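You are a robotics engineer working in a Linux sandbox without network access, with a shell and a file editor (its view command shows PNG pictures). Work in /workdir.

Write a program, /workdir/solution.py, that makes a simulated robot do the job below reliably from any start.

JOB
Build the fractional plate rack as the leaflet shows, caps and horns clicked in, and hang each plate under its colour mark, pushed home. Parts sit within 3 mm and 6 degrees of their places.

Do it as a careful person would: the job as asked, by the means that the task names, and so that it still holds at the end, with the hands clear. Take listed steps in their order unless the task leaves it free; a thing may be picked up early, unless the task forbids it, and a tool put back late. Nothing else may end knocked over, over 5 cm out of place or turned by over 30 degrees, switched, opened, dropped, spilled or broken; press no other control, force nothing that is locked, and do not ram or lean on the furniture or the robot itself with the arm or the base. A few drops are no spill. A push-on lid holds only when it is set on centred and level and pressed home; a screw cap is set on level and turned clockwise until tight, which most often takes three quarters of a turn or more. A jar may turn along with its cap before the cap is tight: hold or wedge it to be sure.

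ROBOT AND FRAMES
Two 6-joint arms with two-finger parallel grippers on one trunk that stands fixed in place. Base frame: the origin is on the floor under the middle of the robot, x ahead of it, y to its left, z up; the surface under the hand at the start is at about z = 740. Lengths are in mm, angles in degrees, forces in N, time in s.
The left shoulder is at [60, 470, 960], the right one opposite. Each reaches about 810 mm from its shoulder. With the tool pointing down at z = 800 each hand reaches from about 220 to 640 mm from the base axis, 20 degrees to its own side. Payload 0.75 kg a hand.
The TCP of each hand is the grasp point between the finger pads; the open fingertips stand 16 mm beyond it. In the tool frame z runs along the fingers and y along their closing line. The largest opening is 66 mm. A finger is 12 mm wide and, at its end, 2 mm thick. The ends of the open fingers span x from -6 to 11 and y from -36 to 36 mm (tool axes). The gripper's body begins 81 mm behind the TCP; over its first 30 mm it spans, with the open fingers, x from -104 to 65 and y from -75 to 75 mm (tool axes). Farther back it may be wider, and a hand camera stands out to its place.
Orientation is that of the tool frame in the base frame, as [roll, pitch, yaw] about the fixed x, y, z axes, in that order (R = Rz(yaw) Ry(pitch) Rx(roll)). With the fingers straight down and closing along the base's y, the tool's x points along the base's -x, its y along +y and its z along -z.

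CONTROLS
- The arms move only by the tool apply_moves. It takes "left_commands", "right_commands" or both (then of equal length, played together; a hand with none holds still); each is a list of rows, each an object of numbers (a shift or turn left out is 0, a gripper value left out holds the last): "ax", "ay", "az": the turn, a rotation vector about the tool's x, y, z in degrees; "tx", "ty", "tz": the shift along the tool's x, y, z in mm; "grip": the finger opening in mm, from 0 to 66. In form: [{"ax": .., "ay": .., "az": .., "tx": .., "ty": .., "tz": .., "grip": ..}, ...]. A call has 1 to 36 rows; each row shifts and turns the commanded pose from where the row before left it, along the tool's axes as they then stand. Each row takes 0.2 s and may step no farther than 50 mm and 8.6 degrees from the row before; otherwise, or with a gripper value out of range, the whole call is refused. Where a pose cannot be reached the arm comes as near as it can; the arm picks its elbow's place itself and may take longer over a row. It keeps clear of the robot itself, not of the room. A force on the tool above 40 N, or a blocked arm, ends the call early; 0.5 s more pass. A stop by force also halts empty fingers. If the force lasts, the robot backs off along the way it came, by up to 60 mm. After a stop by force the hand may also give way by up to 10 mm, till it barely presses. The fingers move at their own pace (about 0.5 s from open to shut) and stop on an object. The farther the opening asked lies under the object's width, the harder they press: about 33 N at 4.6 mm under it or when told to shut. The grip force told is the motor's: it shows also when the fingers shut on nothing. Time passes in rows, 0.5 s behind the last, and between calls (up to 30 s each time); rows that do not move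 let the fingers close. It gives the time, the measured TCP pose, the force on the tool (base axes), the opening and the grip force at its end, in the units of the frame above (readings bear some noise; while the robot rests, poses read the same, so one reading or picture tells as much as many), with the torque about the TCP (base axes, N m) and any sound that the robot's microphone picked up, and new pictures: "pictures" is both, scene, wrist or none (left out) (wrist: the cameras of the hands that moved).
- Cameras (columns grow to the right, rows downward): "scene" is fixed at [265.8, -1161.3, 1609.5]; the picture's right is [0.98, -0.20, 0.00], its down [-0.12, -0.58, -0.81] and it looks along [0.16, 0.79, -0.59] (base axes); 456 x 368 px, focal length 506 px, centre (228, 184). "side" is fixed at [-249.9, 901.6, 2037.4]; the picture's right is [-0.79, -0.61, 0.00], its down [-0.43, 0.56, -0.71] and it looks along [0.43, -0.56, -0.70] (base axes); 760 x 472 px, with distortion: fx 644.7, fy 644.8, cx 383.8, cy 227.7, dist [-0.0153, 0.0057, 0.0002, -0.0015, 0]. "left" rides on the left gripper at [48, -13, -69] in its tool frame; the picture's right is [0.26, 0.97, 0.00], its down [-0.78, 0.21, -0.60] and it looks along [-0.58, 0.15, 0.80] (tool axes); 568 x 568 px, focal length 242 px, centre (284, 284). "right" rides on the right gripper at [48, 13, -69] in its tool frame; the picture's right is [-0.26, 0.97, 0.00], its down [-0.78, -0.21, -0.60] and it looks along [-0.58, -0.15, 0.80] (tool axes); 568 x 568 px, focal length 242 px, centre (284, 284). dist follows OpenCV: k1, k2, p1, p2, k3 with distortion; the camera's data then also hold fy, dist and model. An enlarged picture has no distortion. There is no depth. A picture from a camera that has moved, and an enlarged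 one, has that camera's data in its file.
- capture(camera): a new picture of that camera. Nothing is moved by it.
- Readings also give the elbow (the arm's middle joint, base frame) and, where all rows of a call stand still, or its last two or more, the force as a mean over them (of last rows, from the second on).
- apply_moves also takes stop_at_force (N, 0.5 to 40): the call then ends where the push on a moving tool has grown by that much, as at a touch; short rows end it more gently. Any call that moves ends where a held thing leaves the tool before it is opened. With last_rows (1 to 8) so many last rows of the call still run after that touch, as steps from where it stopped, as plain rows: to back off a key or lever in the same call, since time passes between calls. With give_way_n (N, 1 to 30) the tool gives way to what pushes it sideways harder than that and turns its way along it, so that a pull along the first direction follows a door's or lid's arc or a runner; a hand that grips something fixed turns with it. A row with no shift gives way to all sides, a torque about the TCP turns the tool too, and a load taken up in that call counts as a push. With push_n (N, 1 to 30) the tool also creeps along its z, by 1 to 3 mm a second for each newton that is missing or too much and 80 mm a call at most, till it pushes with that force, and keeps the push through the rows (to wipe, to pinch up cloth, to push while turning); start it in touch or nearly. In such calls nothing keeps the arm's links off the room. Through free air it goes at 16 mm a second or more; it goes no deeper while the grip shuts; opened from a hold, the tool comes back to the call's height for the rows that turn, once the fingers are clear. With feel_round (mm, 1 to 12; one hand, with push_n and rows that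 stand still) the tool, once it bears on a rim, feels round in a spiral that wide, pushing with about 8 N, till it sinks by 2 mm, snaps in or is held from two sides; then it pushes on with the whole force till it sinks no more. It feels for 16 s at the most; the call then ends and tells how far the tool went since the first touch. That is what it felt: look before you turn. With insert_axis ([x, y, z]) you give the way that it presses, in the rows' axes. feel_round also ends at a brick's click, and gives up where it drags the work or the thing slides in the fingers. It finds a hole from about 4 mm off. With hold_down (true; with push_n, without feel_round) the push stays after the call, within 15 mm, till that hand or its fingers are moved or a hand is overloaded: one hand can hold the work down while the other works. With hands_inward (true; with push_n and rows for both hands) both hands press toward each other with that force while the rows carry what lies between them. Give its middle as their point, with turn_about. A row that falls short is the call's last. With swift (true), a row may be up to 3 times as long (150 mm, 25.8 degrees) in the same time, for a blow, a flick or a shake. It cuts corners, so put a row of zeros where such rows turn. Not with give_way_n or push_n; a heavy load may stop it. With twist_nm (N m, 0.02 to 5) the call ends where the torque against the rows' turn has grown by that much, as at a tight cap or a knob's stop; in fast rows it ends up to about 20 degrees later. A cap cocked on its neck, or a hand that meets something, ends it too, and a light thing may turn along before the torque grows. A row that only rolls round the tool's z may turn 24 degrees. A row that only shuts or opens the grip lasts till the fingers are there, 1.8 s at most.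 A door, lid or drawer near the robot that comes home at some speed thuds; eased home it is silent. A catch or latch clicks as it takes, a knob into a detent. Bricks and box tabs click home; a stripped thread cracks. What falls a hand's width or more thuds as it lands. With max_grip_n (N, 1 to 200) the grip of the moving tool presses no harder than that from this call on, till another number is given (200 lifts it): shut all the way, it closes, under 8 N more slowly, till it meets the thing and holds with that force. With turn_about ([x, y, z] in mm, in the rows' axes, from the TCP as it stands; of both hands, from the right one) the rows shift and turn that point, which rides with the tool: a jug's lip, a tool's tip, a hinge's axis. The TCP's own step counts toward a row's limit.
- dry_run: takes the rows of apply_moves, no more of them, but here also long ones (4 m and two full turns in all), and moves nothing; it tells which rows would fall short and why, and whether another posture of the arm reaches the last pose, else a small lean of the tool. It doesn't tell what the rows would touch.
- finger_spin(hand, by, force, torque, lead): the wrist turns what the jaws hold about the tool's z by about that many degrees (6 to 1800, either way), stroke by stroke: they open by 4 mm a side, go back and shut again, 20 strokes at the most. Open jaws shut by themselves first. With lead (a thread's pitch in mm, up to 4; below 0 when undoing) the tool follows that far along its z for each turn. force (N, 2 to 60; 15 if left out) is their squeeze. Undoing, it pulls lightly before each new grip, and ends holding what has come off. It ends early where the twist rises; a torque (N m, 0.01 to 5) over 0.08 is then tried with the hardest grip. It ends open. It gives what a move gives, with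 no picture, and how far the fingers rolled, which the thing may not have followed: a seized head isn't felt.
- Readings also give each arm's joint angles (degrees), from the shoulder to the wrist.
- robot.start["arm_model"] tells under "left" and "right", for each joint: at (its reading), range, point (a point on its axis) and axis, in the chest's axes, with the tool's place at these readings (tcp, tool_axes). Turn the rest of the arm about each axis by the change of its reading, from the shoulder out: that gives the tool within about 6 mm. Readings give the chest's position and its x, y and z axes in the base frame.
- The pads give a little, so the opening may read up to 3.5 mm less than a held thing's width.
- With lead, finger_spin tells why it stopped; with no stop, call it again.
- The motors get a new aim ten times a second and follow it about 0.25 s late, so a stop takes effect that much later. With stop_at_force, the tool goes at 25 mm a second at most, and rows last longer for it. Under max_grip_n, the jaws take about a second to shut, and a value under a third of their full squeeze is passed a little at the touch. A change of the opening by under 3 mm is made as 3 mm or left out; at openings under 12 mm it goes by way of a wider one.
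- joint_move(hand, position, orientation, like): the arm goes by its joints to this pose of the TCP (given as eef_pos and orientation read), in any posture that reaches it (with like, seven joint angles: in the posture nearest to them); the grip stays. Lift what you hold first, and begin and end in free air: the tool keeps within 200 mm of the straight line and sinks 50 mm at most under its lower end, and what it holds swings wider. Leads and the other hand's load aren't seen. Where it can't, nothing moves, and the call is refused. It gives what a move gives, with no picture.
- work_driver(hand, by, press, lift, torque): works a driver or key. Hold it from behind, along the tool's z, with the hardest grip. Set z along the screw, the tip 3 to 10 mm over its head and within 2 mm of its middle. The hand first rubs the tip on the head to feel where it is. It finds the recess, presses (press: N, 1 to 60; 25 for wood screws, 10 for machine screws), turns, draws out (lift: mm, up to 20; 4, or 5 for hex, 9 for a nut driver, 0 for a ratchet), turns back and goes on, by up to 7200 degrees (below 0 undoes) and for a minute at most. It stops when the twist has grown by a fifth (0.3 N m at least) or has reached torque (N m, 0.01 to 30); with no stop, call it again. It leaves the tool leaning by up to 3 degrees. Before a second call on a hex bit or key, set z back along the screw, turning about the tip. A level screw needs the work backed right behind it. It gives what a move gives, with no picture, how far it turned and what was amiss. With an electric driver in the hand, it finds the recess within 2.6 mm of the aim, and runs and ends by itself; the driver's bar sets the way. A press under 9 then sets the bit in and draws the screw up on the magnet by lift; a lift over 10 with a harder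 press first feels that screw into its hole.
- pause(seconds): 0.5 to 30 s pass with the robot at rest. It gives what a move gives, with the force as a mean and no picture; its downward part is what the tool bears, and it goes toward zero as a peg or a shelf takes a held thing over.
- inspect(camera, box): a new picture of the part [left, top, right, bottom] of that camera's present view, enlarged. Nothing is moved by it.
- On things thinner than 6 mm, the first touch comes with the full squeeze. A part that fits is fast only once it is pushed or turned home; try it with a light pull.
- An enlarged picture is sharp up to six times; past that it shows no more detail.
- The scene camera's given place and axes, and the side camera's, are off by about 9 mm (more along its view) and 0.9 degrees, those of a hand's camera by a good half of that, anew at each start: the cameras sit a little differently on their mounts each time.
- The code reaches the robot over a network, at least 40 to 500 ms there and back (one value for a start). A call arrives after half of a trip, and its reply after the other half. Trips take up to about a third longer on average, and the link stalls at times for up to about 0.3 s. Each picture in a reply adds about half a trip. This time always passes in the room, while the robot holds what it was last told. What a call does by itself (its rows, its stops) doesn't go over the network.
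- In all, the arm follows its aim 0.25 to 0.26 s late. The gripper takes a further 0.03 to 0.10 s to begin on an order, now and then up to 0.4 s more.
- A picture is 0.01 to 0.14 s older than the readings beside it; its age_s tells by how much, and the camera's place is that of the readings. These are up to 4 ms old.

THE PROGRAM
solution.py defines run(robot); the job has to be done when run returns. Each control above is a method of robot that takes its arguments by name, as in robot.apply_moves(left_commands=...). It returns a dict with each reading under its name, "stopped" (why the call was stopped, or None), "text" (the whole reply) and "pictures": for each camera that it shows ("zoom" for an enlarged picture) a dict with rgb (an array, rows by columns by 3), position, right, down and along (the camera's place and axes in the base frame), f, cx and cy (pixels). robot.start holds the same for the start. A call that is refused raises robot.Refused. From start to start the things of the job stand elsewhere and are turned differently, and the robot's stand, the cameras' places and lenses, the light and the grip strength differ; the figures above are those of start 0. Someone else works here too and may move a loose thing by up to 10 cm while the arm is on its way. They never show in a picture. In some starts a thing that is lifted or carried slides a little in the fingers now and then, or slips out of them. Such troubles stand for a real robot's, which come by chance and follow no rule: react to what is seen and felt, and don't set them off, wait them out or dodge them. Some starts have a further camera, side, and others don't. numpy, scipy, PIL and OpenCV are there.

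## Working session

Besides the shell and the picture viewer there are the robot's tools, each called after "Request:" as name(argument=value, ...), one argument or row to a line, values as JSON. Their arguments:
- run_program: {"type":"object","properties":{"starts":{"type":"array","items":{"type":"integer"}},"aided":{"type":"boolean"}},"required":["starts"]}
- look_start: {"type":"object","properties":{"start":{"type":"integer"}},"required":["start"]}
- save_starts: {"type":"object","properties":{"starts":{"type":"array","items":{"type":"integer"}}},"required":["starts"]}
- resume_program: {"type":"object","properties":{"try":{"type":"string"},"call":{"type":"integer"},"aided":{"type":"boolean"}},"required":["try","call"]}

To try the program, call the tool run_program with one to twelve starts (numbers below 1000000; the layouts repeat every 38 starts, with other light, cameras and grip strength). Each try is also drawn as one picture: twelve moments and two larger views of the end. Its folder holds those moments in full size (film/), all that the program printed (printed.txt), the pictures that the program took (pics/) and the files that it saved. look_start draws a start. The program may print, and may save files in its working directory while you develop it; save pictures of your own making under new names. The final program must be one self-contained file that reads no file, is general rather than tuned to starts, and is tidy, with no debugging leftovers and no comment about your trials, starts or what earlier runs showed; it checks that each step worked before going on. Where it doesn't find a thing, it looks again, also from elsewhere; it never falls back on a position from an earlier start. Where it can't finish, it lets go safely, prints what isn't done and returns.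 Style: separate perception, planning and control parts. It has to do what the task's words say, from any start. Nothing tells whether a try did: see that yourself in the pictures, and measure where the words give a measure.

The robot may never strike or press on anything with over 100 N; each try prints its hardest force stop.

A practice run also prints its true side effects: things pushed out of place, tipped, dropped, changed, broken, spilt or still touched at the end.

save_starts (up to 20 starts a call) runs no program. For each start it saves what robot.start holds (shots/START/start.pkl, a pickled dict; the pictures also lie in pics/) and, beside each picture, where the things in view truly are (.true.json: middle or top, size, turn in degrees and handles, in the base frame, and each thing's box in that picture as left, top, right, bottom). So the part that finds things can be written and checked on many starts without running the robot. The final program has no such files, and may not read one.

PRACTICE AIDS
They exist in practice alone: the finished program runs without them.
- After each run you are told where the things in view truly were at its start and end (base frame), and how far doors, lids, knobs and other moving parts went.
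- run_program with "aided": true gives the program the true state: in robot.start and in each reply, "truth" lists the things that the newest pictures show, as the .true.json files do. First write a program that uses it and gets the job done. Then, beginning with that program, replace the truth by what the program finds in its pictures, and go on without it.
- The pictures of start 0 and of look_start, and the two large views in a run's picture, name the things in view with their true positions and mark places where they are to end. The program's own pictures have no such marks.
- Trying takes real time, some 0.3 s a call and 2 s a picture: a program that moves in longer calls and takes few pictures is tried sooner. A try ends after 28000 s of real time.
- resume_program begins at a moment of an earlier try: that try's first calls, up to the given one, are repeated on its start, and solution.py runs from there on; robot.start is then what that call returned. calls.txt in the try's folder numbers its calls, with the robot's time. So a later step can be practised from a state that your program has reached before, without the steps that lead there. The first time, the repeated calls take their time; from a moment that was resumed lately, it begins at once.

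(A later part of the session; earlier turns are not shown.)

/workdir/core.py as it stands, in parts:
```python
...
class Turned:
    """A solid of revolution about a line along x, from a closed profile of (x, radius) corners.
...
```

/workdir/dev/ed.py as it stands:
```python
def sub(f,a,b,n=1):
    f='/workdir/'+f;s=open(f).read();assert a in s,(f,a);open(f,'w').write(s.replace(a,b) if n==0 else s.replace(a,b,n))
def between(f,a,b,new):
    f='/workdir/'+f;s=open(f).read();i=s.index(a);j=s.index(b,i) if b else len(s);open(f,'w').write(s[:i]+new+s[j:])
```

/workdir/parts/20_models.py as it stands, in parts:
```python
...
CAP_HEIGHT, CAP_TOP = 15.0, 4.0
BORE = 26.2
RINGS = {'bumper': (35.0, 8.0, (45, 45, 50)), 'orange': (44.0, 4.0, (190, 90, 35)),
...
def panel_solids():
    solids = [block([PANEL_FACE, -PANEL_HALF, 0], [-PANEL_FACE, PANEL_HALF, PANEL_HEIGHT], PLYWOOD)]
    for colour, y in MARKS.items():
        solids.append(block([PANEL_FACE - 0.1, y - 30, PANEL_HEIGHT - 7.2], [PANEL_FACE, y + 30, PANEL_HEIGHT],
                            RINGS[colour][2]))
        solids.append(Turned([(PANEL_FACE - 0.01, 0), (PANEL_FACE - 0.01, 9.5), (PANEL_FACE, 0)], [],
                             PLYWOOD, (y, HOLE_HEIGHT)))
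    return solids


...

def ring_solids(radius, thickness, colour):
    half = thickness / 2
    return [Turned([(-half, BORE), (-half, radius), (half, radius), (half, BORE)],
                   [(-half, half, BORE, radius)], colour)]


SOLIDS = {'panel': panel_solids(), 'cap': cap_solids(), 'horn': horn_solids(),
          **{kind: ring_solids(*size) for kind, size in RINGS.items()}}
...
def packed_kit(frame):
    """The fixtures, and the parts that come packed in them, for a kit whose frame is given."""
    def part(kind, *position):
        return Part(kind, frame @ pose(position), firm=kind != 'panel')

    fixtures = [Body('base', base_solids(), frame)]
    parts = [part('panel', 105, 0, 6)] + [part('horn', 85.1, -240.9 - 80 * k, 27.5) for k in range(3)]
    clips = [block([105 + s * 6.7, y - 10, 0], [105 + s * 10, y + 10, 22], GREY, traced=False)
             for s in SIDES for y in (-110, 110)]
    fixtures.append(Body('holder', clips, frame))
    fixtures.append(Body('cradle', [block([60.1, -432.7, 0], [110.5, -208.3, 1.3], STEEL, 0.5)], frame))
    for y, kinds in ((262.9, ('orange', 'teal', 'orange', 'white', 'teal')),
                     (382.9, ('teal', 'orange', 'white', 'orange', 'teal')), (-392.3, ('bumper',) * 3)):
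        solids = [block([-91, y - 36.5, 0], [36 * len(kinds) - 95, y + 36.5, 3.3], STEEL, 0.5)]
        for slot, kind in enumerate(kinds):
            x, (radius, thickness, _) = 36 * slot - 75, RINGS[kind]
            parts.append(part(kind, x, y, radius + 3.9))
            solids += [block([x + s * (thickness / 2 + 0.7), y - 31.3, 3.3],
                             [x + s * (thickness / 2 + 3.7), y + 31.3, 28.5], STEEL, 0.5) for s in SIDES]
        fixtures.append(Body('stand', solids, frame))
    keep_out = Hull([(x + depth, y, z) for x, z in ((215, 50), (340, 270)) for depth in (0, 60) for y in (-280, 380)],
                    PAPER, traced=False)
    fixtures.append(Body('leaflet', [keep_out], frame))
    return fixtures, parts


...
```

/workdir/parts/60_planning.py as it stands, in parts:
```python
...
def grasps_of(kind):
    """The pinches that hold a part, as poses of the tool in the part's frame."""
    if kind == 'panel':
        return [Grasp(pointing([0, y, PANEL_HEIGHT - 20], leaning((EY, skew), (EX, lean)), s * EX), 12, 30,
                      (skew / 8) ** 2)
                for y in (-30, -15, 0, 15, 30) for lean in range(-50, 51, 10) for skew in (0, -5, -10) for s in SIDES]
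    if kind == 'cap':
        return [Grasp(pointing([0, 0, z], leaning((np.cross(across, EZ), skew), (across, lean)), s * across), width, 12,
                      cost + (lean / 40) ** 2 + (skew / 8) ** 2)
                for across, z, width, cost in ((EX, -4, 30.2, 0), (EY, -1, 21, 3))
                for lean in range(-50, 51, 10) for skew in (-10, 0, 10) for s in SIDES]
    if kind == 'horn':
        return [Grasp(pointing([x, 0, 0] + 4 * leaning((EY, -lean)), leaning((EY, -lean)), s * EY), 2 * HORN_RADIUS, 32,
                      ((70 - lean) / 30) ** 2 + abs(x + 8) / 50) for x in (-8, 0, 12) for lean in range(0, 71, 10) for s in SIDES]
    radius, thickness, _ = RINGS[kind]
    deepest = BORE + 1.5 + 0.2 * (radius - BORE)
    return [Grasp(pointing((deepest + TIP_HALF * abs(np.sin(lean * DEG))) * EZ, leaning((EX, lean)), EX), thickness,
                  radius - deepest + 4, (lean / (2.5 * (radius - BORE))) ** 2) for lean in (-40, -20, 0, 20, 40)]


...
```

```bash
cd /workdir && cat parts/80_job.py dev/debug.py dev/build.py
```

```text
# ======================================================================================
# The job: the leaflet's steps
# ======================================================================================

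CLICK_FORCES, NUDGE = (17, 21, 25, 29), (6, 8)


class Caught(Trouble):
    """A part has not gone in, but is still in the hand."""


class Step:
    """One part to be brought to its seat.  The subclasses say where that is and how the part goes in."""

    kind, clicks = None, False
    NEAR, TILT = 1.8, 4 * DEG
    SHORT = (0, 5, 10)

    def __init__(self, worker, name):
        self.worker, self.name, self.part = worker, name, None
        self.inserted = self.clicked = False

    @property
    def frame(self):
        return self.worker.scene.base.pose

    def direction(self, axis):
        return self.frame[:3, :3] @ axis

    def offset(self):
        """How far the part lies from its seat, along the rack's axes, and by how much it is turned."""
        way = difference(self.part.pose, most_alike(self.kind, self.seat, self.part.pose))
        return way[:3] @ self.frame[:3, :3], np.linalg.norm(way[3:])

    def fetch(self):
        """Gets a fitting part into a hand that can put it in; gives the plan for that."""
        worker, planner = self.worker, self.worker.planner
        while True:
            arm = self.part and worker.holder(self.part)
            if not arm:
                free = [part for part in worker.scene.parts if part.kind == self.kind and not part.built]
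                for onward in ([self.place], []):
                    plan, self.part = min(((planner.transfer(part, [place_of(part), *onward]), part) for part in free),
                                          key=lambda pair: pair[0].cost)
                    if plan.arm:
                        break
                else:
                    raise Trouble(f'the {self.kind} is out of reach')
                worker.pick_up(self.part, plan)
                continue
            plan = planner.placing(arm, self.place)
            if plan.arm:
                return plan
            if self.kind in ROUND:
                worker.hand_over(arm, self.place)
            else:
                stopover = planner.stopover(arm, self.place)
                if stopover is None:
                    raise Trouble(f'the {self.kind} cannot be brought to its place')
                worker.put_down(arm, stopover)

    def attempt(self):
        """Goes on with the step from where it stands; true if the part is then seen in its seat."""
        worker = self.worker
        if self.inserted:
            arm = self.press()
            watcher = worker.watch(arm, self.part, self.seat)
        else:
            plan = self.fetch()
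            arm, watcher = plan.arm, worker.carry(plan, self.place)
            worker.link.has_heard('snap')
            try:
                self.insert(arm, watcher)
            except Caught:
                self.back_out(arm)
                raise
            worker.let_go(arm)
            self.inserted = True
            if self.kind in RINGS:
                return False
            watcher = worker.watch(arm, self.part, self.seat)
        self.clicked |= worker.link.has_heard('snap')
        return self.check(arm, watcher)

    def lead(self, arm, *poses):
        """Leads the held part slowly through some poses, in which it may touch the rack."""
        arm.line(*(self.worker.tool_for(arm, goal) for goal in poses), pace=0.2, touching=True)

    def back_out(self, arm):
        place = self.place
        out = -unit(place.way_in)
        arm.line(shifted(arm.tool, out * (np.linalg.norm(place.way_in) - (self.part.position - place.pose[:3, 3]) @ out)))
        self.worker.sight.follow_rack()

    def check(self, arm, watcher):
        part, seat = self.part, most_alike(self.kind, self.seat, self.part.pose)
        part.pose = seat
        guesses = [shifted(seat, -back * unit(self.place.way_in)) for back in self.SHORT]
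        if not self.worker.sight.locate(part, guesses, self.worker.views_of(part, arm, watcher), spread(2, 3)):
            raise Missing(f'the {self.kind} is not to be seen in its place')
        shift, turn = self.offset()
        if np.linalg.norm(shift) < self.NEAR and turn < self.TILT and self.clicked >= self.clicks:
            part.pose, part.built, part.firm = seat, True, True
        return part.built

    def feel_in(self, arm, inward, depth, across):
        """Leads the held part into a fit of some depth; where it bears on the rim, sways it across till it sinks."""
        seated = self.worker.tool_for(arm, self.seat)
        sways = [[0 * EX]] + [[self.direction(s * wide * axis) for s in (-1, 1, 0)] for wide in (2, 3.5) for axis in across]
        for sway in sways:
            arm.line(*(shifted(seated, aside) for aside in sway), pace=0.1, touching=True)
            if (seated[:3, 3] - arm.tool[:3, 3]) @ inward < depth - 4:
                return
        raise Caught(f'the {self.kind} has caught on its way in')


class PanelStep(Step):
    """The panel slides down between the posts."""

    kind = 'panel'
    CORNERS = np.array([(0, s * PANEL_HALF, 0) for s in SIDES])
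    NEAR = 2.5

    @property
    def seat(self):
        return self.frame @ pose([0, 0, BASE_TOP])

    @property
    def place(self):
        return Place(self.seat, -(POST_TOP - BASE_TOP + 16) * EZ)

    def insert(self, arm, watcher):
        """One corner goes in first and finds its post's web, which leaves all the play for the other."""
        end = np.sign(SHOULDERS[arm.side][1])

        def slanted(first, second, gap):
            tilt = rot(EX * end * (first - second) / (2 * PANEL_HALF))
            return self.frame @ pose([0, end * (1 - gap), POST_TOP + (first + second) / 2], tilt)

        self.worker.line_up(arm, watcher, slanted(5, 20, 4), -EZ, self.CORNERS, 1.3)
        self.lead(arm, slanted(-6, 9, 4), slanted(-6, 9, -0.5))
        self.lead(arm, slanted(-7, 3, -0.5))
        self.lead(arm, slanted(-12, -6, -0.5), slanted(-22, -22, 0.5))
        self.worker.measure_load(arm, watcher)
        if apply(arm.held.pose, self.CORNERS)[:, 2].max() > TABLE_Z + POST_TOP - 8:
            raise Caught('the panel has caught on a post')
        self.lead(arm, shifted(self.seat, -2 * EZ))

    def press(self):
        top = apply(self.seat, PANEL_HEIGHT * EZ)
        return self.worker.press(self.part, touches([(0, top)], -EZ, 140), -(self.offset()[0][2] + 15) * EZ, NUDGE)


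class CapStep(Step):
    """A cap goes astride a post and clicks."""

    kind, clicks = 'cap', True
    FEET = np.array([(s * 12.5, 0, CAP_TOP - CAP_HEIGHT) for s in SIDES])
    FORCES = (20, 25, 28)

    def __init__(self, worker, name, y):
        super().__init__(worker, name)
        self.y = y

    @property
    def seat(self):
        return self.frame @ pose([0, self.y, POST_TOP + 1])

    @property
    def place(self):
        return Place(self.seat, -28 * EZ)

    def slanted(self, tilt, gap, height):
        """The pose that has the near leg's foot some way before the post and above its top."""
        foot = pose([-POST_HALF - gap, self.y, POST_TOP + height], rot(-tilt * DEG * EY))
        return self.frame @ foot @ pose(-self.FEET[0])

    def insert(self, arm, watcher):
        """The near leg goes down first and finds the post, which leaves all the play for the far one."""
        self.worker.line_up(arm, watcher, self.slanted(18, 3.5, 4), -EZ, self.FEET, 1.5)
        self.lead(arm, self.slanted(18, 3.5, -4.5), self.slanted(18, -1.5, -4.5))
        self.lead(arm, self.slanted(8, -1.5, -5.5), self.slanted(0, 1, -8))
        for force in self.FORCES:
            self.worker.measure_load(arm, watcher)
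            if self.offset()[0][2] > 6:
                raise Caught('the cap has caught on the post')
            self.centre(arm)
            arm.push(self.part.position, -EZ, [force])
            if 'snap' in self.worker.link.sounds:
                return

    def centre(self, arm):
        """Sets the cap down on the middle of the post, since nothing guides it along the panel."""
        aim = shifted(self.seat, -0.5 * EZ)
        for _ in range(5):
            self.lead(arm, shifted(aim, 4 * EZ), aim)
            aside = self.offset()[0][1]
            if abs(aside) < 0.8:
                return
            aim = shifted(aim, self.direction(-0.5 * aside * EY))

    def press(self):
        top = apply(self.seat, CAP_TOP * EZ)
        return self.worker.press(self.part, touches([(0, top)], -EZ, 40), -20 * EZ, self.FORCES[1:])


class HornStep(Step):
    """A horn's peg goes into a hole of the panel and clicks, while the other hand keeps the rack from sliding."""

    kind, clicks = 'horn', True
    ENDS = np.array([(-HORN_LENGTH / 4, 0, 0), (HORN_LENGTH / 2 + PEG_LENGTH, 0, 0)])
    WIDEST = 475.0

    def __init__(self, worker, name, mark):
        super().__init__(worker, name)
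        self.y = MARKS[mark]

    @property
    def seat(self):
        return self.frame @ pose([PANEL_FACE - HORN_LENGTH / 2, self.y, BASE_TOP + HOLE_HEIGHT])

    @property
    def place(self):
        """An arm's waist can only push the horn home if that lies not too far to its side."""
        sides = [side for side, shoulder in SHOULDERS.items() if abs(self.seat[1, 3] - shoulder[1]) < self.WIDEST]
        return Place(self.seat, self.direction((PEG_LENGTH + 16) * EX), sides=sides)

    def spots(self):
        """Where the rack can be held down; the nearer to the end that is pushed, the better."""
        def spot(point):
            return abs(point[1] - 1.6 * self.y) / 25, apply(self.frame, point)

        scene = self.worker.scene
        tops = {cap: apply(inverse(self.frame) @ cap.pose, CAP_TOP * EZ) for cap in scene.rack() if cap.kind == 'cap'}
        return {scene.base: [spot([-68, y, BASE_TOP]) for y in range(-180, 181, 30)],
                **{cap: [spot(top)] for cap, top in tops.items()}}

    def insert(self, arm, watcher):
        inward = self.direction(EX)
        self.worker.line_up(arm, watcher, shifted(self.seat, -(PEG_LENGTH + 4) * inward), inward, self.ENDS, 1.2)
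        with self.worker.holding_down(arm, self.spots()) as steady:
            self.feel_in(arm, inward, PEG_LENGTH, [EY, EZ])
            arm.push(apply(arm.held.pose, HORN_LENGTH / 2 * EX), unit(inward - 0.1 * EZ), CLICK_FORCES, steady)
        if 'snap' not in self.worker.link.sounds:
            raise Caught('the horn has not clicked in')
        self.worker.sight.follow_rack()

    def press(self):
        nose, inward = apply(self.seat, -HORN_LENGTH / 2 * EX), self.direction(EX)
        return self.worker.press(self.part, touches([(0, nose)], inward, 140), 22 * inward, NUDGE)


class RingStep(Step):
    """A bumper or a plate is hung on a horn, in front of what hangs there, and pushed home."""

    SHORT = (-4, 0, 4, 8, 13, 18, 24)

    def __init__(self, worker, name, kind, mark, stack):
        super().__init__(worker, name)
        self.kind, self.y, self.stack, self.thickness = kind, MARKS[mark], stack, RINGS[kind][1]

    def on_horn(self, ahead, above):
        """The pose some way in front of the stack and above the horn's axis."""
        return self.frame @ pose([PANEL_FACE - self.stack - ahead, self.y, BASE_TOP + HOLE_HEIGHT + above])

    @property
    def seat(self):
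        return self.on_horn(self.thickness / 2, HORN_RADIUS - BORE)

    @property
    def place(self):
        free = HORN_LENGTH - self.stack
        gap = min(18, free - self.thickness - 7)
        return Place(self.on_horn(gap + self.thickness / 2, 0), self.direction((free - gap + 12) * EX))

    def insert(self, arm, watcher):
        """The ring first goes just past the horn's nose, so that it presses but lightly if it catches there."""
        self.worker.line_up(arm, watcher, self.clear_of_fingers(arm, -4), self.direction(EX), np.zeros((1, 3)), 1.2)
        hung = self.place.pose
        for goal in (*(self.clear_of_fingers(arm, past) for past in (4, 9, 14)), hung):
            self.lead(arm, goal)
            if (goal[:3, 3] - self.part.position) @ self.direction(EX) > 4:
                raise Caught(f'the {self.kind} has caught on the horn')
        self.lead(arm, shifted(hung, -2 * EZ))

    def clear_of_fingers(self, arm, past):
        """The pose some way past the horn's nose that has the horn amid what the fingertips leave of the bore."""
        tips = apply(arm.tool, np.linspace(*FINGER[:2], 5)) - self.part.position
        axis = self.part.pose[:3, 0]
        inmost = min(tips - np.outer(tips @ axis, axis), key=np.linalg.norm)
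        return shifted(self.on_horn(HORN_LENGTH - self.stack + self.thickness / 2 - past, 0),
                       unit(inmost) * max(BORE - np.linalg.norm(inmost), 0) / 2)

    def press(self):
        way_in = self.direction((10 - self.offset()[0][0]) * EX)
        self.part.pose = most_alike(self.kind, self.seat, self.part.pose)
        return self.worker.press(self.part, touches_along_horn(self.on_horn(self.thickness, 0)), way_in, NUDGE)


class Job:
    """The leaflet's steps in their order."""

    TRIES = 6

    def __init__(self, worker):
        self.worker = worker
        self.steps = [PanelStep(worker, 'the panel')]
        self.steps += [CapStep(worker, f'the {side} cap', y) for side, y in (('left', POST_Y), ('right', -POST_Y))]
        self.steps += [HornStep(worker, f'the horn under the {mark} mark', mark)
                       for mark in ('white', 'orange', 'teal')]
        self.steps += [RingStep(worker, f'the bumper under the {mark} mark', 'bumper', mark, 0) for mark in MARKS]
        for mark, count in (('orange', 4), ('teal', 4), ('white', 2)):
            self.steps += [RingStep(worker, f'{mark} plate {k + 1}', mark, mark,
                                    RINGS['bumper'][1] + k * RINGS[mark][1]) for k in range(count)]

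    def prepare(self):
        worker = self.worker
        views = worker.survey()
        panel = worker.scene.parts[0]
        guesses = [panel.at(shifted(panel.pose, [x, 0, z])) for x, z in [(0, 0)] + [(x, -6) for x in range(-50, 70, 20)]]
        worker.scene.parts.remove(panel)
        fit = max((worker.sight.fit(guess, list(views.values()), spread([8, 10, 1], [0.3, 0.5, 4])) for guess in guesses),
                  key=lambda fit: fit.score)
        panel.pose = fit.pose
        worker.scene.parts.append(panel)
        for _ in range(2):
            worker.sight.search('cap', views)

    def do(self, step):
        for _ in range(self.TRIES):
            try:
                if step.attempt():
                    return
            except Caught as trouble:
                print(f'{step.name}: {trouble}')
        raise Trouble(f'{step.name} could not be put in')


def run(robot):
    job = Job(Worker(robot))
    job.prepare()
    for step in job.steps:
        job.do(step)

# ---------------- development only ----------------
import pickle, base64, sys, io, time, traceback, types
np.set_printoptions(precision=1, suppress=True, linewidth=250)
class D: dump=True; fits=[]; calls=0; n=0; t=0; worker=None; truth=[]; robot=None; stop=None; state=None; save=True
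_out=open('log.txt','a');_print=print
def print(*a): _print(*a,file=_out,flush=True)
def log(*a): print(f'[{D.calls} {D.t:.0f}s]',*a)
def dd(x): return np.asarray(x)*[1,1,1,57.3,57.3,57.3]
class Spy:
    class Refused(Exception): pass
    def __init__(s,r): s.r=r;s.start=r.start
    def __getattr__(s,n):
        if n.startswith('__') or n=='r': raise AttributeError(n)
        f=getattr(s.r,n)
        def g(**k):
            rep=f(**k);D.calls+=1;D.t=rep.get('time_s',D.t)
            if rep.get('truth'): D.truth=rep['truth']
            if n=='apply_moves':
                extra=[l for l in rep['text'].split('\n') if not l.startswith(('left_','right_','chest','time_s','right joints','left joints','truth','stops so far'))]
                if extra: log('   TEXT',' | '.join(extra)[:400])
            return rep
        return g
    def __getstate__(s): return {}
def kit(p):
    return inverse(D.worker.scene.fixtures[1].pose)@p
def truth_of(part):
    if not D.truth or D.worker.scene is None: return ''
    y0=min((-120,-70,-20,30),key=lambda y:abs(y-D.worker.scene.fixtures[1].pose[1,3]));c=apply(kit(part.pose),[0,0,50] if part.kind=='panel' else [0,0,-3.5] if part.kind=='cap' else [0,0,0])
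    L=[t for t in D.truth if part.kind in t['name']]
    if not L: return ''
    t=min(L,key=lambda t:np.linalg.norm(np.array(t['centre'])-[490,y0,740]-c));return f"err {c-(np.array(t['centre'])-[490,y0,740])} yaw {t.get('yaw')} tilt {t.get('tilt')}"
def shot(fit,name):
    if not D.save: return
    ims=[]
    for e in fit.edges():
        im=np.ascontiguousarray((255*(e.picture.rgb[:,:,::-1]/255.)**.75).astype(np.uint8))
        for p,k in zip(e.pixels,e.agreement()): cv2.circle(im,(int((p[0]-.5)*16),int((p[1]-.5)*16)),14,(0,255,0) if k>.4 else (0,0,255),-1,cv2.LINE_AA,4)
        if im.shape[0]==im.shape[1]: im=im[::-1,::-1]
        ims.append(cv2.resize(im,(im.shape[1]*568//im.shape[0],568)))
    cv2.imwrite(f'd{D.calls:03d}_{name}.jpg',np.hstack(ims))
def wrap(cls,name,after=None,before=None):
    f=getattr(cls,name)
    def g(s,*a,**k):
        b=before(s,*a,**k) if before else None
        r=f(s,*a,**k)
        if after: after(s,r,b,*a,**k)
        return r
    setattr(cls,name,g)
_fi=Fit.__init__
def _init(s,*a,**k): _fi(s,*a,**k);s.bodies=[b.at(b.pose) for b in s.bodies];D.fit=s;D.fits=D.fits[-40:]+[s]
Fit.__init__=_init
def a_bear(s,r,b,name,view,*a):
    f=D.fit;log(f'   bear {name} q{f.quality:.2f}/{f.support:.0f} {dd(f.twist)}'+('' if r else ' BAD'))
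    if not r: shot(f,'bear')
wrap(Sight,'_take_bearings',a_bear)
def a_meas(s,r,b,part,views,*a,**k):
    f=D.fit;P=kit(f.pose);log(f'   meas {part.kind} q{f.quality:.2f}/{f.support:.0f} d{dd(f.twist)} sd{np.sqrt(np.diag(f.covariance))[:3]} at {P[:3,3]} r{rotvec(P)/DEG}',truth_of(part),'' if r else 'BAD');shot(f,part.kind)
    arm=D.worker.holder(part)
    if arm and part.kind in RINGS: log('   tip radii',np.linalg.norm(apply(inverse(part.pose)@arm.tool,np.array(FINGER[:2]))[:,1:],axis=1))
    if D.dump: pickle.dump((part,views,a,k,s.scene,D.truth),open(f'view{D.calls:03d}.pkl','wb'))
    if D.save and not r: pickle.dump((part,views,a,k,s.scene),open(f'bad{D.calls:03d}.pkl','wb'))
wrap(Sight,'measure',a_meas)
def a_loc(s,r,b,part,guesses,views,*a,**k):
    fits=D.fits[-len(guesses):];D.fit=max(fits,key=lambda fit:(fit.good,fit.score-.5*fit.support))
    log('   guesses',*[f'{f.score-.5*f.support:.0f}@{kit(f.pose)[0,3]:.1f},{kit(f.pose)[2,3]:.0f}' for f in fits[:9]]);a_meas(s,r,b,part,views,*a,**k)
wrap(Sight,'locate',a_loc)
wrap(Sight,'find_eye',lambda s,r,b,arm:log('eye',arm.side,round(D.fit.quality,2),dd(D.fit.twist)))
wrap(Sight,'find_kit',lambda s,r,b:log('kit',r and (s.scene.base.pose[:3,3],rotvec(s.scene.base.pose)/DEG)))
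wrap(Sight,'search',lambda s,r,b,kind,*a,**k:log('search',kind,r and (kit(r.pose)[:3,3],rotvec(kit(r.pose))/DEG,truth_of(r))))
def a_follow(s,r,b,*legs,pace=1,grip=None,touching=False):
    path=legs[-1]
    e=difference(s.tool,s.calibration.tool(path[-1]));log(f'  {s.side[0]} {"touch" if touching else "move"} {np.linalg.norm(s.tool[:3,3]-b):.0f} err {dd(e)} dq{((s.q-path[-1])/DEG*100).round().astype(int)} F{s.force} g{s.opening}')
wrap(Arm,'follow',a_follow,lambda s,*a,**k:s.tool[:3,3])
wrap(Arm,'grip',lambda s,r,b,o:log(f'  {s.side[0]} grip {o} -> {s.opening} {s.reply[s.side+"_grasp_force"]}N'))
_call=Arm._call
def call(s,rows,**k):
    T=s.tool;r=_call(s,rows,**k)
    if D.push is not None: log(f'  {s.side[0]} push {D.push:.0f} moved {dd(difference(s.tool,T))} F{s.force} g{s.opening}');D.push=None
    return r
Arm._call=call;D.push=None
wrap(Arm,'exert',None,lambda s,p,*f:setattr(D,'push',np.linalg.norm(f,axis=1).max()))
def show_plan(what,t):
    if t.arm: log(f' {what} {t.cost:.1f} {t.arm.side} w{t.grasp.width}',*[f'q{(t.arm.calibration.joints(T)/DEG).round().astype(int)} z{T[:3,2]}' for T in t.tools])
    else: log(what,'none')
wrap(Worker,'grasp',None,lambda s,part,plan:show_plan('grasp '+part.kind,plan))
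wrap(Worker,'carry',None,lambda s,plan,place:show_plan('carry',plan))
wrap(Worker,'_touch',None,lambda s,r,w:log(' touch plan',r[0].side,apply(kit(r[1]),TIP),r[1][:3,2],r[1][:3,0],'q',(r[0].calibration.joints(r[1])/DEG).round().astype(int)))
def a_rack(s,r,b):
    P=kit(s.scene.base.pose);log(f' rack q{D.fit.quality:.2f}/{D.fit.support:.0f} d{dd(D.fit.twist)} at',P[:3,3],rotvec(P)/DEG,'' if r else 'BAD');shot(D.fit,'rack')
wrap(Sight,'follow_rack',a_rack)
class Stop(BaseException): pass
def b_do(s,step):
    k=s.steps.index(step);log('=== STEP',k,step.name)
    s.worker.link.start=None
    for a in s.worker.arms.values(): a.reply=None
    pickle.dump((D.calls,k,s),open(f'state{k:02d}.pkl','wb'))
    if D.stop is not None and k>=D.stop: raise Stop
wrap(Job,'do',None,b_do)
def _gs(s): return {k:v for k,v in s.__dict__.items() if k!='shades'}
Picture.__getstate__=_gs
_wi=Worker.__init__
def wi(s,r): D.worker=s;_wi(s,r)
Worker.__init__=wi
_mod=types.ModuleType('core');_mod.__dict__.update({k:v for k,v in globals().items() if not k.startswith('__')});sys.modules['core']=_mod
for _k,_v in list(globals().items()):
    if isinstance(_v,type) and _v.__module__==globals().get('__name__'): _v.__module__='core'
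_run=run
def run(robot):
    spy=Spy(robot);Spy.Refused=robot.Refused
    try:
        if robot.start['time_s']==0: return _run(spy)
        import zlib
        state=min(D.states,key=lambda e:abs(e[0]-robot.start['time_s']));D.stop=state[2]
        D.calls,k,rack=pickle.loads(zlib.decompress(base64.b64decode(state[1])));D.worker=w=rack.worker;w.link.robot=spy
        resume(rack,k)
    except Stop: log('stopped for practice')
    except Exception as e: traceback.print_exc(file=_out);_print('CRASH',repr(e)[:150],D.calls)
    finally: log('cpu',round(time.process_time()))
def resume(rack,k):
    for step in rack.steps[k:]: rack.do(step)
"""build.py final | dev [stop_step] [run:start:step:stop ...]"""
import sys,glob,base64,zlib,pickle
src=''.join(open(f).read() for f in sorted(glob.glob('/workdir/parts/[0-9]*.py')))
open('/workdir/core.py','w').write(src)
if sys.argv[1]!='final':
    src+=open('/workdir/dev/debug.py').read()
    if len(sys.argv)>2: src+=f'D.stop={sys.argv[2]}\n'
    states=[]
    for spec in sys.argv[3:]:
        run,start,step,stop=map(int,spec.split(':'));d=f'/workdir/runs/{run:03d}_start{start}'
        raw=open(f'{d}/state{step:02d}.pkl','rb').read()
        sys.path.insert(0,'/workdir');import core;core.Spy=type('Spy',(),{})
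        call=pickle.loads(raw)[0];t=[float(l.split()[1]) for l in open(d+'/calls.txt') if l.split()[0]==str(call)][0]
        print(d[9:],'resume at call',call,t);states.append((t,base64.b64encode(zlib.compress(raw)),stop))
    src+=f'D.states={states!r}\n'
open('/workdir/solution.py','w').write(src)
```

```bash
cd /workdir && cat dev/dims.py dev/ed.py dev/lg; ls runs; ls runs/020_start0 | head -50
```

```text
from g import *
import core,glob
kind=sys.argv[1];data=[]
for f in sys.argv[3:]:
    part,views,a,k,scene,truth=pickle.load(open(f,'rb'))
    if part.kind==kind and len(views)==2: data.append((part,views,[b for b in scene.bodies() if not (b.kind==kind and np.allclose(b.pose,part.pose))]))
data=data[::max(len(data)//6,1)][:6];print(len(data))
def solids(R,bore,t,cx,co,ci):
    h=t/2;return [Turned([(-h,bore+ci),(-h,R-co),(cx-h,R),(h-cx,R),(h,R-co),(h,bore+ci),(h-cx,bore),(cx-h,bore)],[(-h,h,bore+ci,R-co),(cx-h,h-cx,bore,R)],RINGS[kind][2])]
def score(p):
    out=[]
    for part,views,others in data:
        b=Body(kind,solids(*p),part.pose);f=Fit(views[1:],[b],b.position,spread(2,2),others);out.append(f.quality)
    return np.mean(out)
p=np.array(eval(sys.argv[2]),float);best=score(p);print(p,best)
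for step in (.4,.2):
  for rep in range(2):
    for i in (1,3,4,5):
        for s in (-1,1):
            q=p.copy();q[i]+=s*step
            if q[3:].min()<.05: continue
            v=score(q)
            if v>best: p,best=q,v;break
    print(p,best,flush=True)
def sub(f,a,b,n=1):
    f='/workdir/'+f;s=open(f).read();assert a in s,(f,a);open(f,'w').write(s.replace(a,b) if n==0 else s.replace(a,b,n))
def between(f,a,b,new):
    f='/workdir/'+f;s=open(f).read();i=s.index(a);j=s.index(b,i) if b else len(s);open(f,'w').write(s[:i]+new+s[j:])
#!/bin/bash
# lg run from_call to_call : compact log
d=$(ls -d /workdir/runs/$(printf %03d $1)_* | head -1); [ -n "$4" ] && d=/workdir/runs/$(printf %03d $1)_start$4
awk -v a=$2 -v b=$3 '{if(match($0,/^\[[0-9]+/)) n=substr($0,2,RLENGTH-1)+0; if(n>=a&&n<=b) print}' $d/log.txt | grep -v 'bear .*\]$' | grep -v 'TEXT stops so far' | sed -E 's/ +/ /g; s/\[ /[/g; s/ \]/]/g; s/ dq\[[^]]*\]//; s/\| stops so far.*//; s/ sd\[[^]]*\]//; s/^\[([0-9]+) [0-9]+s\]/\1/' | cut -c1-230
002_start1
004_start0
005_start0
006_start0
007_start0
007_start10
007_start2
008_start0
009_start0
010_start0
011_start2
012_start2
013_start0
014_start2
015_start2
016_start0
017_start0
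018_start0
018_start10
018_start2
019_start0
019_start10
019_start2
019_start3
020_start0
020_start10
020_start2
020_start3
021_start2
022_start10
023_start2
024_start10
calls.txt
d014_panel.jpg
d016_panel.jpg
d023_panel.jpg
d030_panel.jpg
d035_panel.jpg
d037_cap.jpg
d039_cap.jpg
d046_cap.jpg
d052_cap.jpg
d060_cap.jpg
d062_cap.jpg
d064_cap.jpg
d071_cap.jpg
d076_cap.jpg
d083_cap.jpg
d085_horn.jpg
d087_horn.jpg
d096_horn.jpg
d116_rack.jpg
d121_horn.jpg
d123_horn.jpg
d125_horn.jpg
d133_horn.jpg
d152_rack.jpg
d157_horn.jpg
d160_horn.jpg
d173_rack.jpg
d176_horn.jpg
d179_horn.jpg
d181_horn.jpg
d188_horn.jpg
d204_rack.jpg
d209_horn.jpg
d211_bumper.jpg
d213_bumper.jpg
d221_bumper.jpg
d240_bumper.jpg
d242_bumper.jpg
d244_bumper.jpg
d251_bumper.jpg
d268_bumper.jpg
d270_bumper.jpg
d272_bumper.jpg
d279_bumper.jpg
d296_bumper.jpg
d298_orange.jpg
d300_orange.jpg
d308_orange.jpg
d326_orange.jpg
```

```bash
cd /workdir && ls runs/020_start0/*.pkl | wc -l; ls runs/024_start10; cat > tmp/e1.py <<'EOF'
from ed import *
between('parts/20_models.py','BORE = 26.2','MARKS =','''Ring = namedtuple('Ring', 'radius bore thickness chamfer colour')
RINGS = {'bumper': Ring(35.0, 24.6, 8.0, 1.2, (45, 45, 50)), 'orange': Ring(44.0, 25.6, 4.0, 0.6, (190, 90, 35)),
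         'teal': Ring(48.0, 25.6, 6.0, 0.6, (40, 115, 120)), 'white': Ring(52.0, 25.6, 10.0, 0.6, (195, 195, 195))}
''')
sub('parts/20_models.py','RINGS[colour][2]))','RINGS[colour].colour))')
between('parts/20_models.py','def ring_solids','SOLIDS =','''def ring_solids(radius, bore, thickness, chamfer, colour):
    face, rim = thickness / 2, thickness / 2 - chamfer
    front = [(-rim, bore), (-face, bore + chamfer), (-face, radius - chamfer), (-rim, radius)]
    return [Turned(front + [(-x, r) for x, r in front[::-1]],
                   [(-face, face, bore + chamfer, radius - chamfer), (-rim, rim, bore, radius)], colour)]


''')
sub('parts/20_models.py',"x, (radius, thickness, _) = 36 * slot - 75, RINGS[kind]","x, radius, thickness = 36 * slot - 75, RINGS[kind].radius, RINGS[kind].thickness")
sub('parts/30_perception.py','RINGS[kind][2]','RINGS[kind].colour',0)
sub('parts/60_planning.py','''    radius, thickness, _ = RINGS[kind]
    deepest = BORE + 1.5 + 0.2 * (radius - BORE)''','''    radius, bore, thickness = RINGS[kind][:3]
    deepest = bore + 2.5 + 0.2 * (radius - bore)''')
sub('parts/60_planning.py','(2.5 * (radius - BORE))','(2.5 * (radius - bore))')
sub('dev/dims.py','RINGS[kind][2]','RINGS[kind].colour')
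EOF
./py tmp/e1.py; grep -n "BORE\|RINGS\[" parts/*.py
```

```text
19
calls.txt
d213_bumper.jpg
d216_bumper.jpg
d221_bumper.jpg
d223_bumper.jpg
d225_bumper.jpg
d234_bumper.jpg
d241_rack.jpg
d244_bumper.jpg
d252_rack.jpg
d255_bumper.jpg
d263_rack.jpg
d266_bumper.jpg
d274_rack.jpg
d278_bumper.jpg
d286_rack.jpg
d290_bumper.jpg
film
film.png
log.txt
pics
printed.txt
solution.py
state06.pkl
view213.pkl
view216.pkl
view221.pkl
view223.pkl
view225.pkl
view234.pkl
view244.pkl
view255.pkl
view266.pkl
view278.pkl
view290.pkl
parts/20_models.py:31:                            RINGS[colour].colour))
parts/20_models.py:101:            x, radius, thickness = 36 * slot - 75, RINGS[kind].radius, RINGS[kind].thickness
parts/30_perception.py:250:                + [RINGS[kind].colour for kind in MARKS])
parts/30_perception.py:311:    samples = {RINGS[kind].colour: np.vstack([apply(p.pose, p.solids[0].skin(60)[::4]) for p in parts if p.kind == kind])
parts/60_planning.py:54:    radius, bore, thickness = RINGS[kind][:3]
parts/80_job.py:262:        self.kind, self.y, self.stack, self.thickness = kind, MARKS[mark], stack, RINGS[kind][1]
parts/80_job.py:270:        return self.on_horn(self.thickness / 2, HORN_RADIUS - BORE)
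parts/80_job.py:294:                       unit(inmost) * max(BORE - np.linalg.norm(inmost), 0) / 2)
parts/80_job.py:316:                                    RINGS['bumper'][1] + k * RINGS[mark][1]) for k in range(count)]
```

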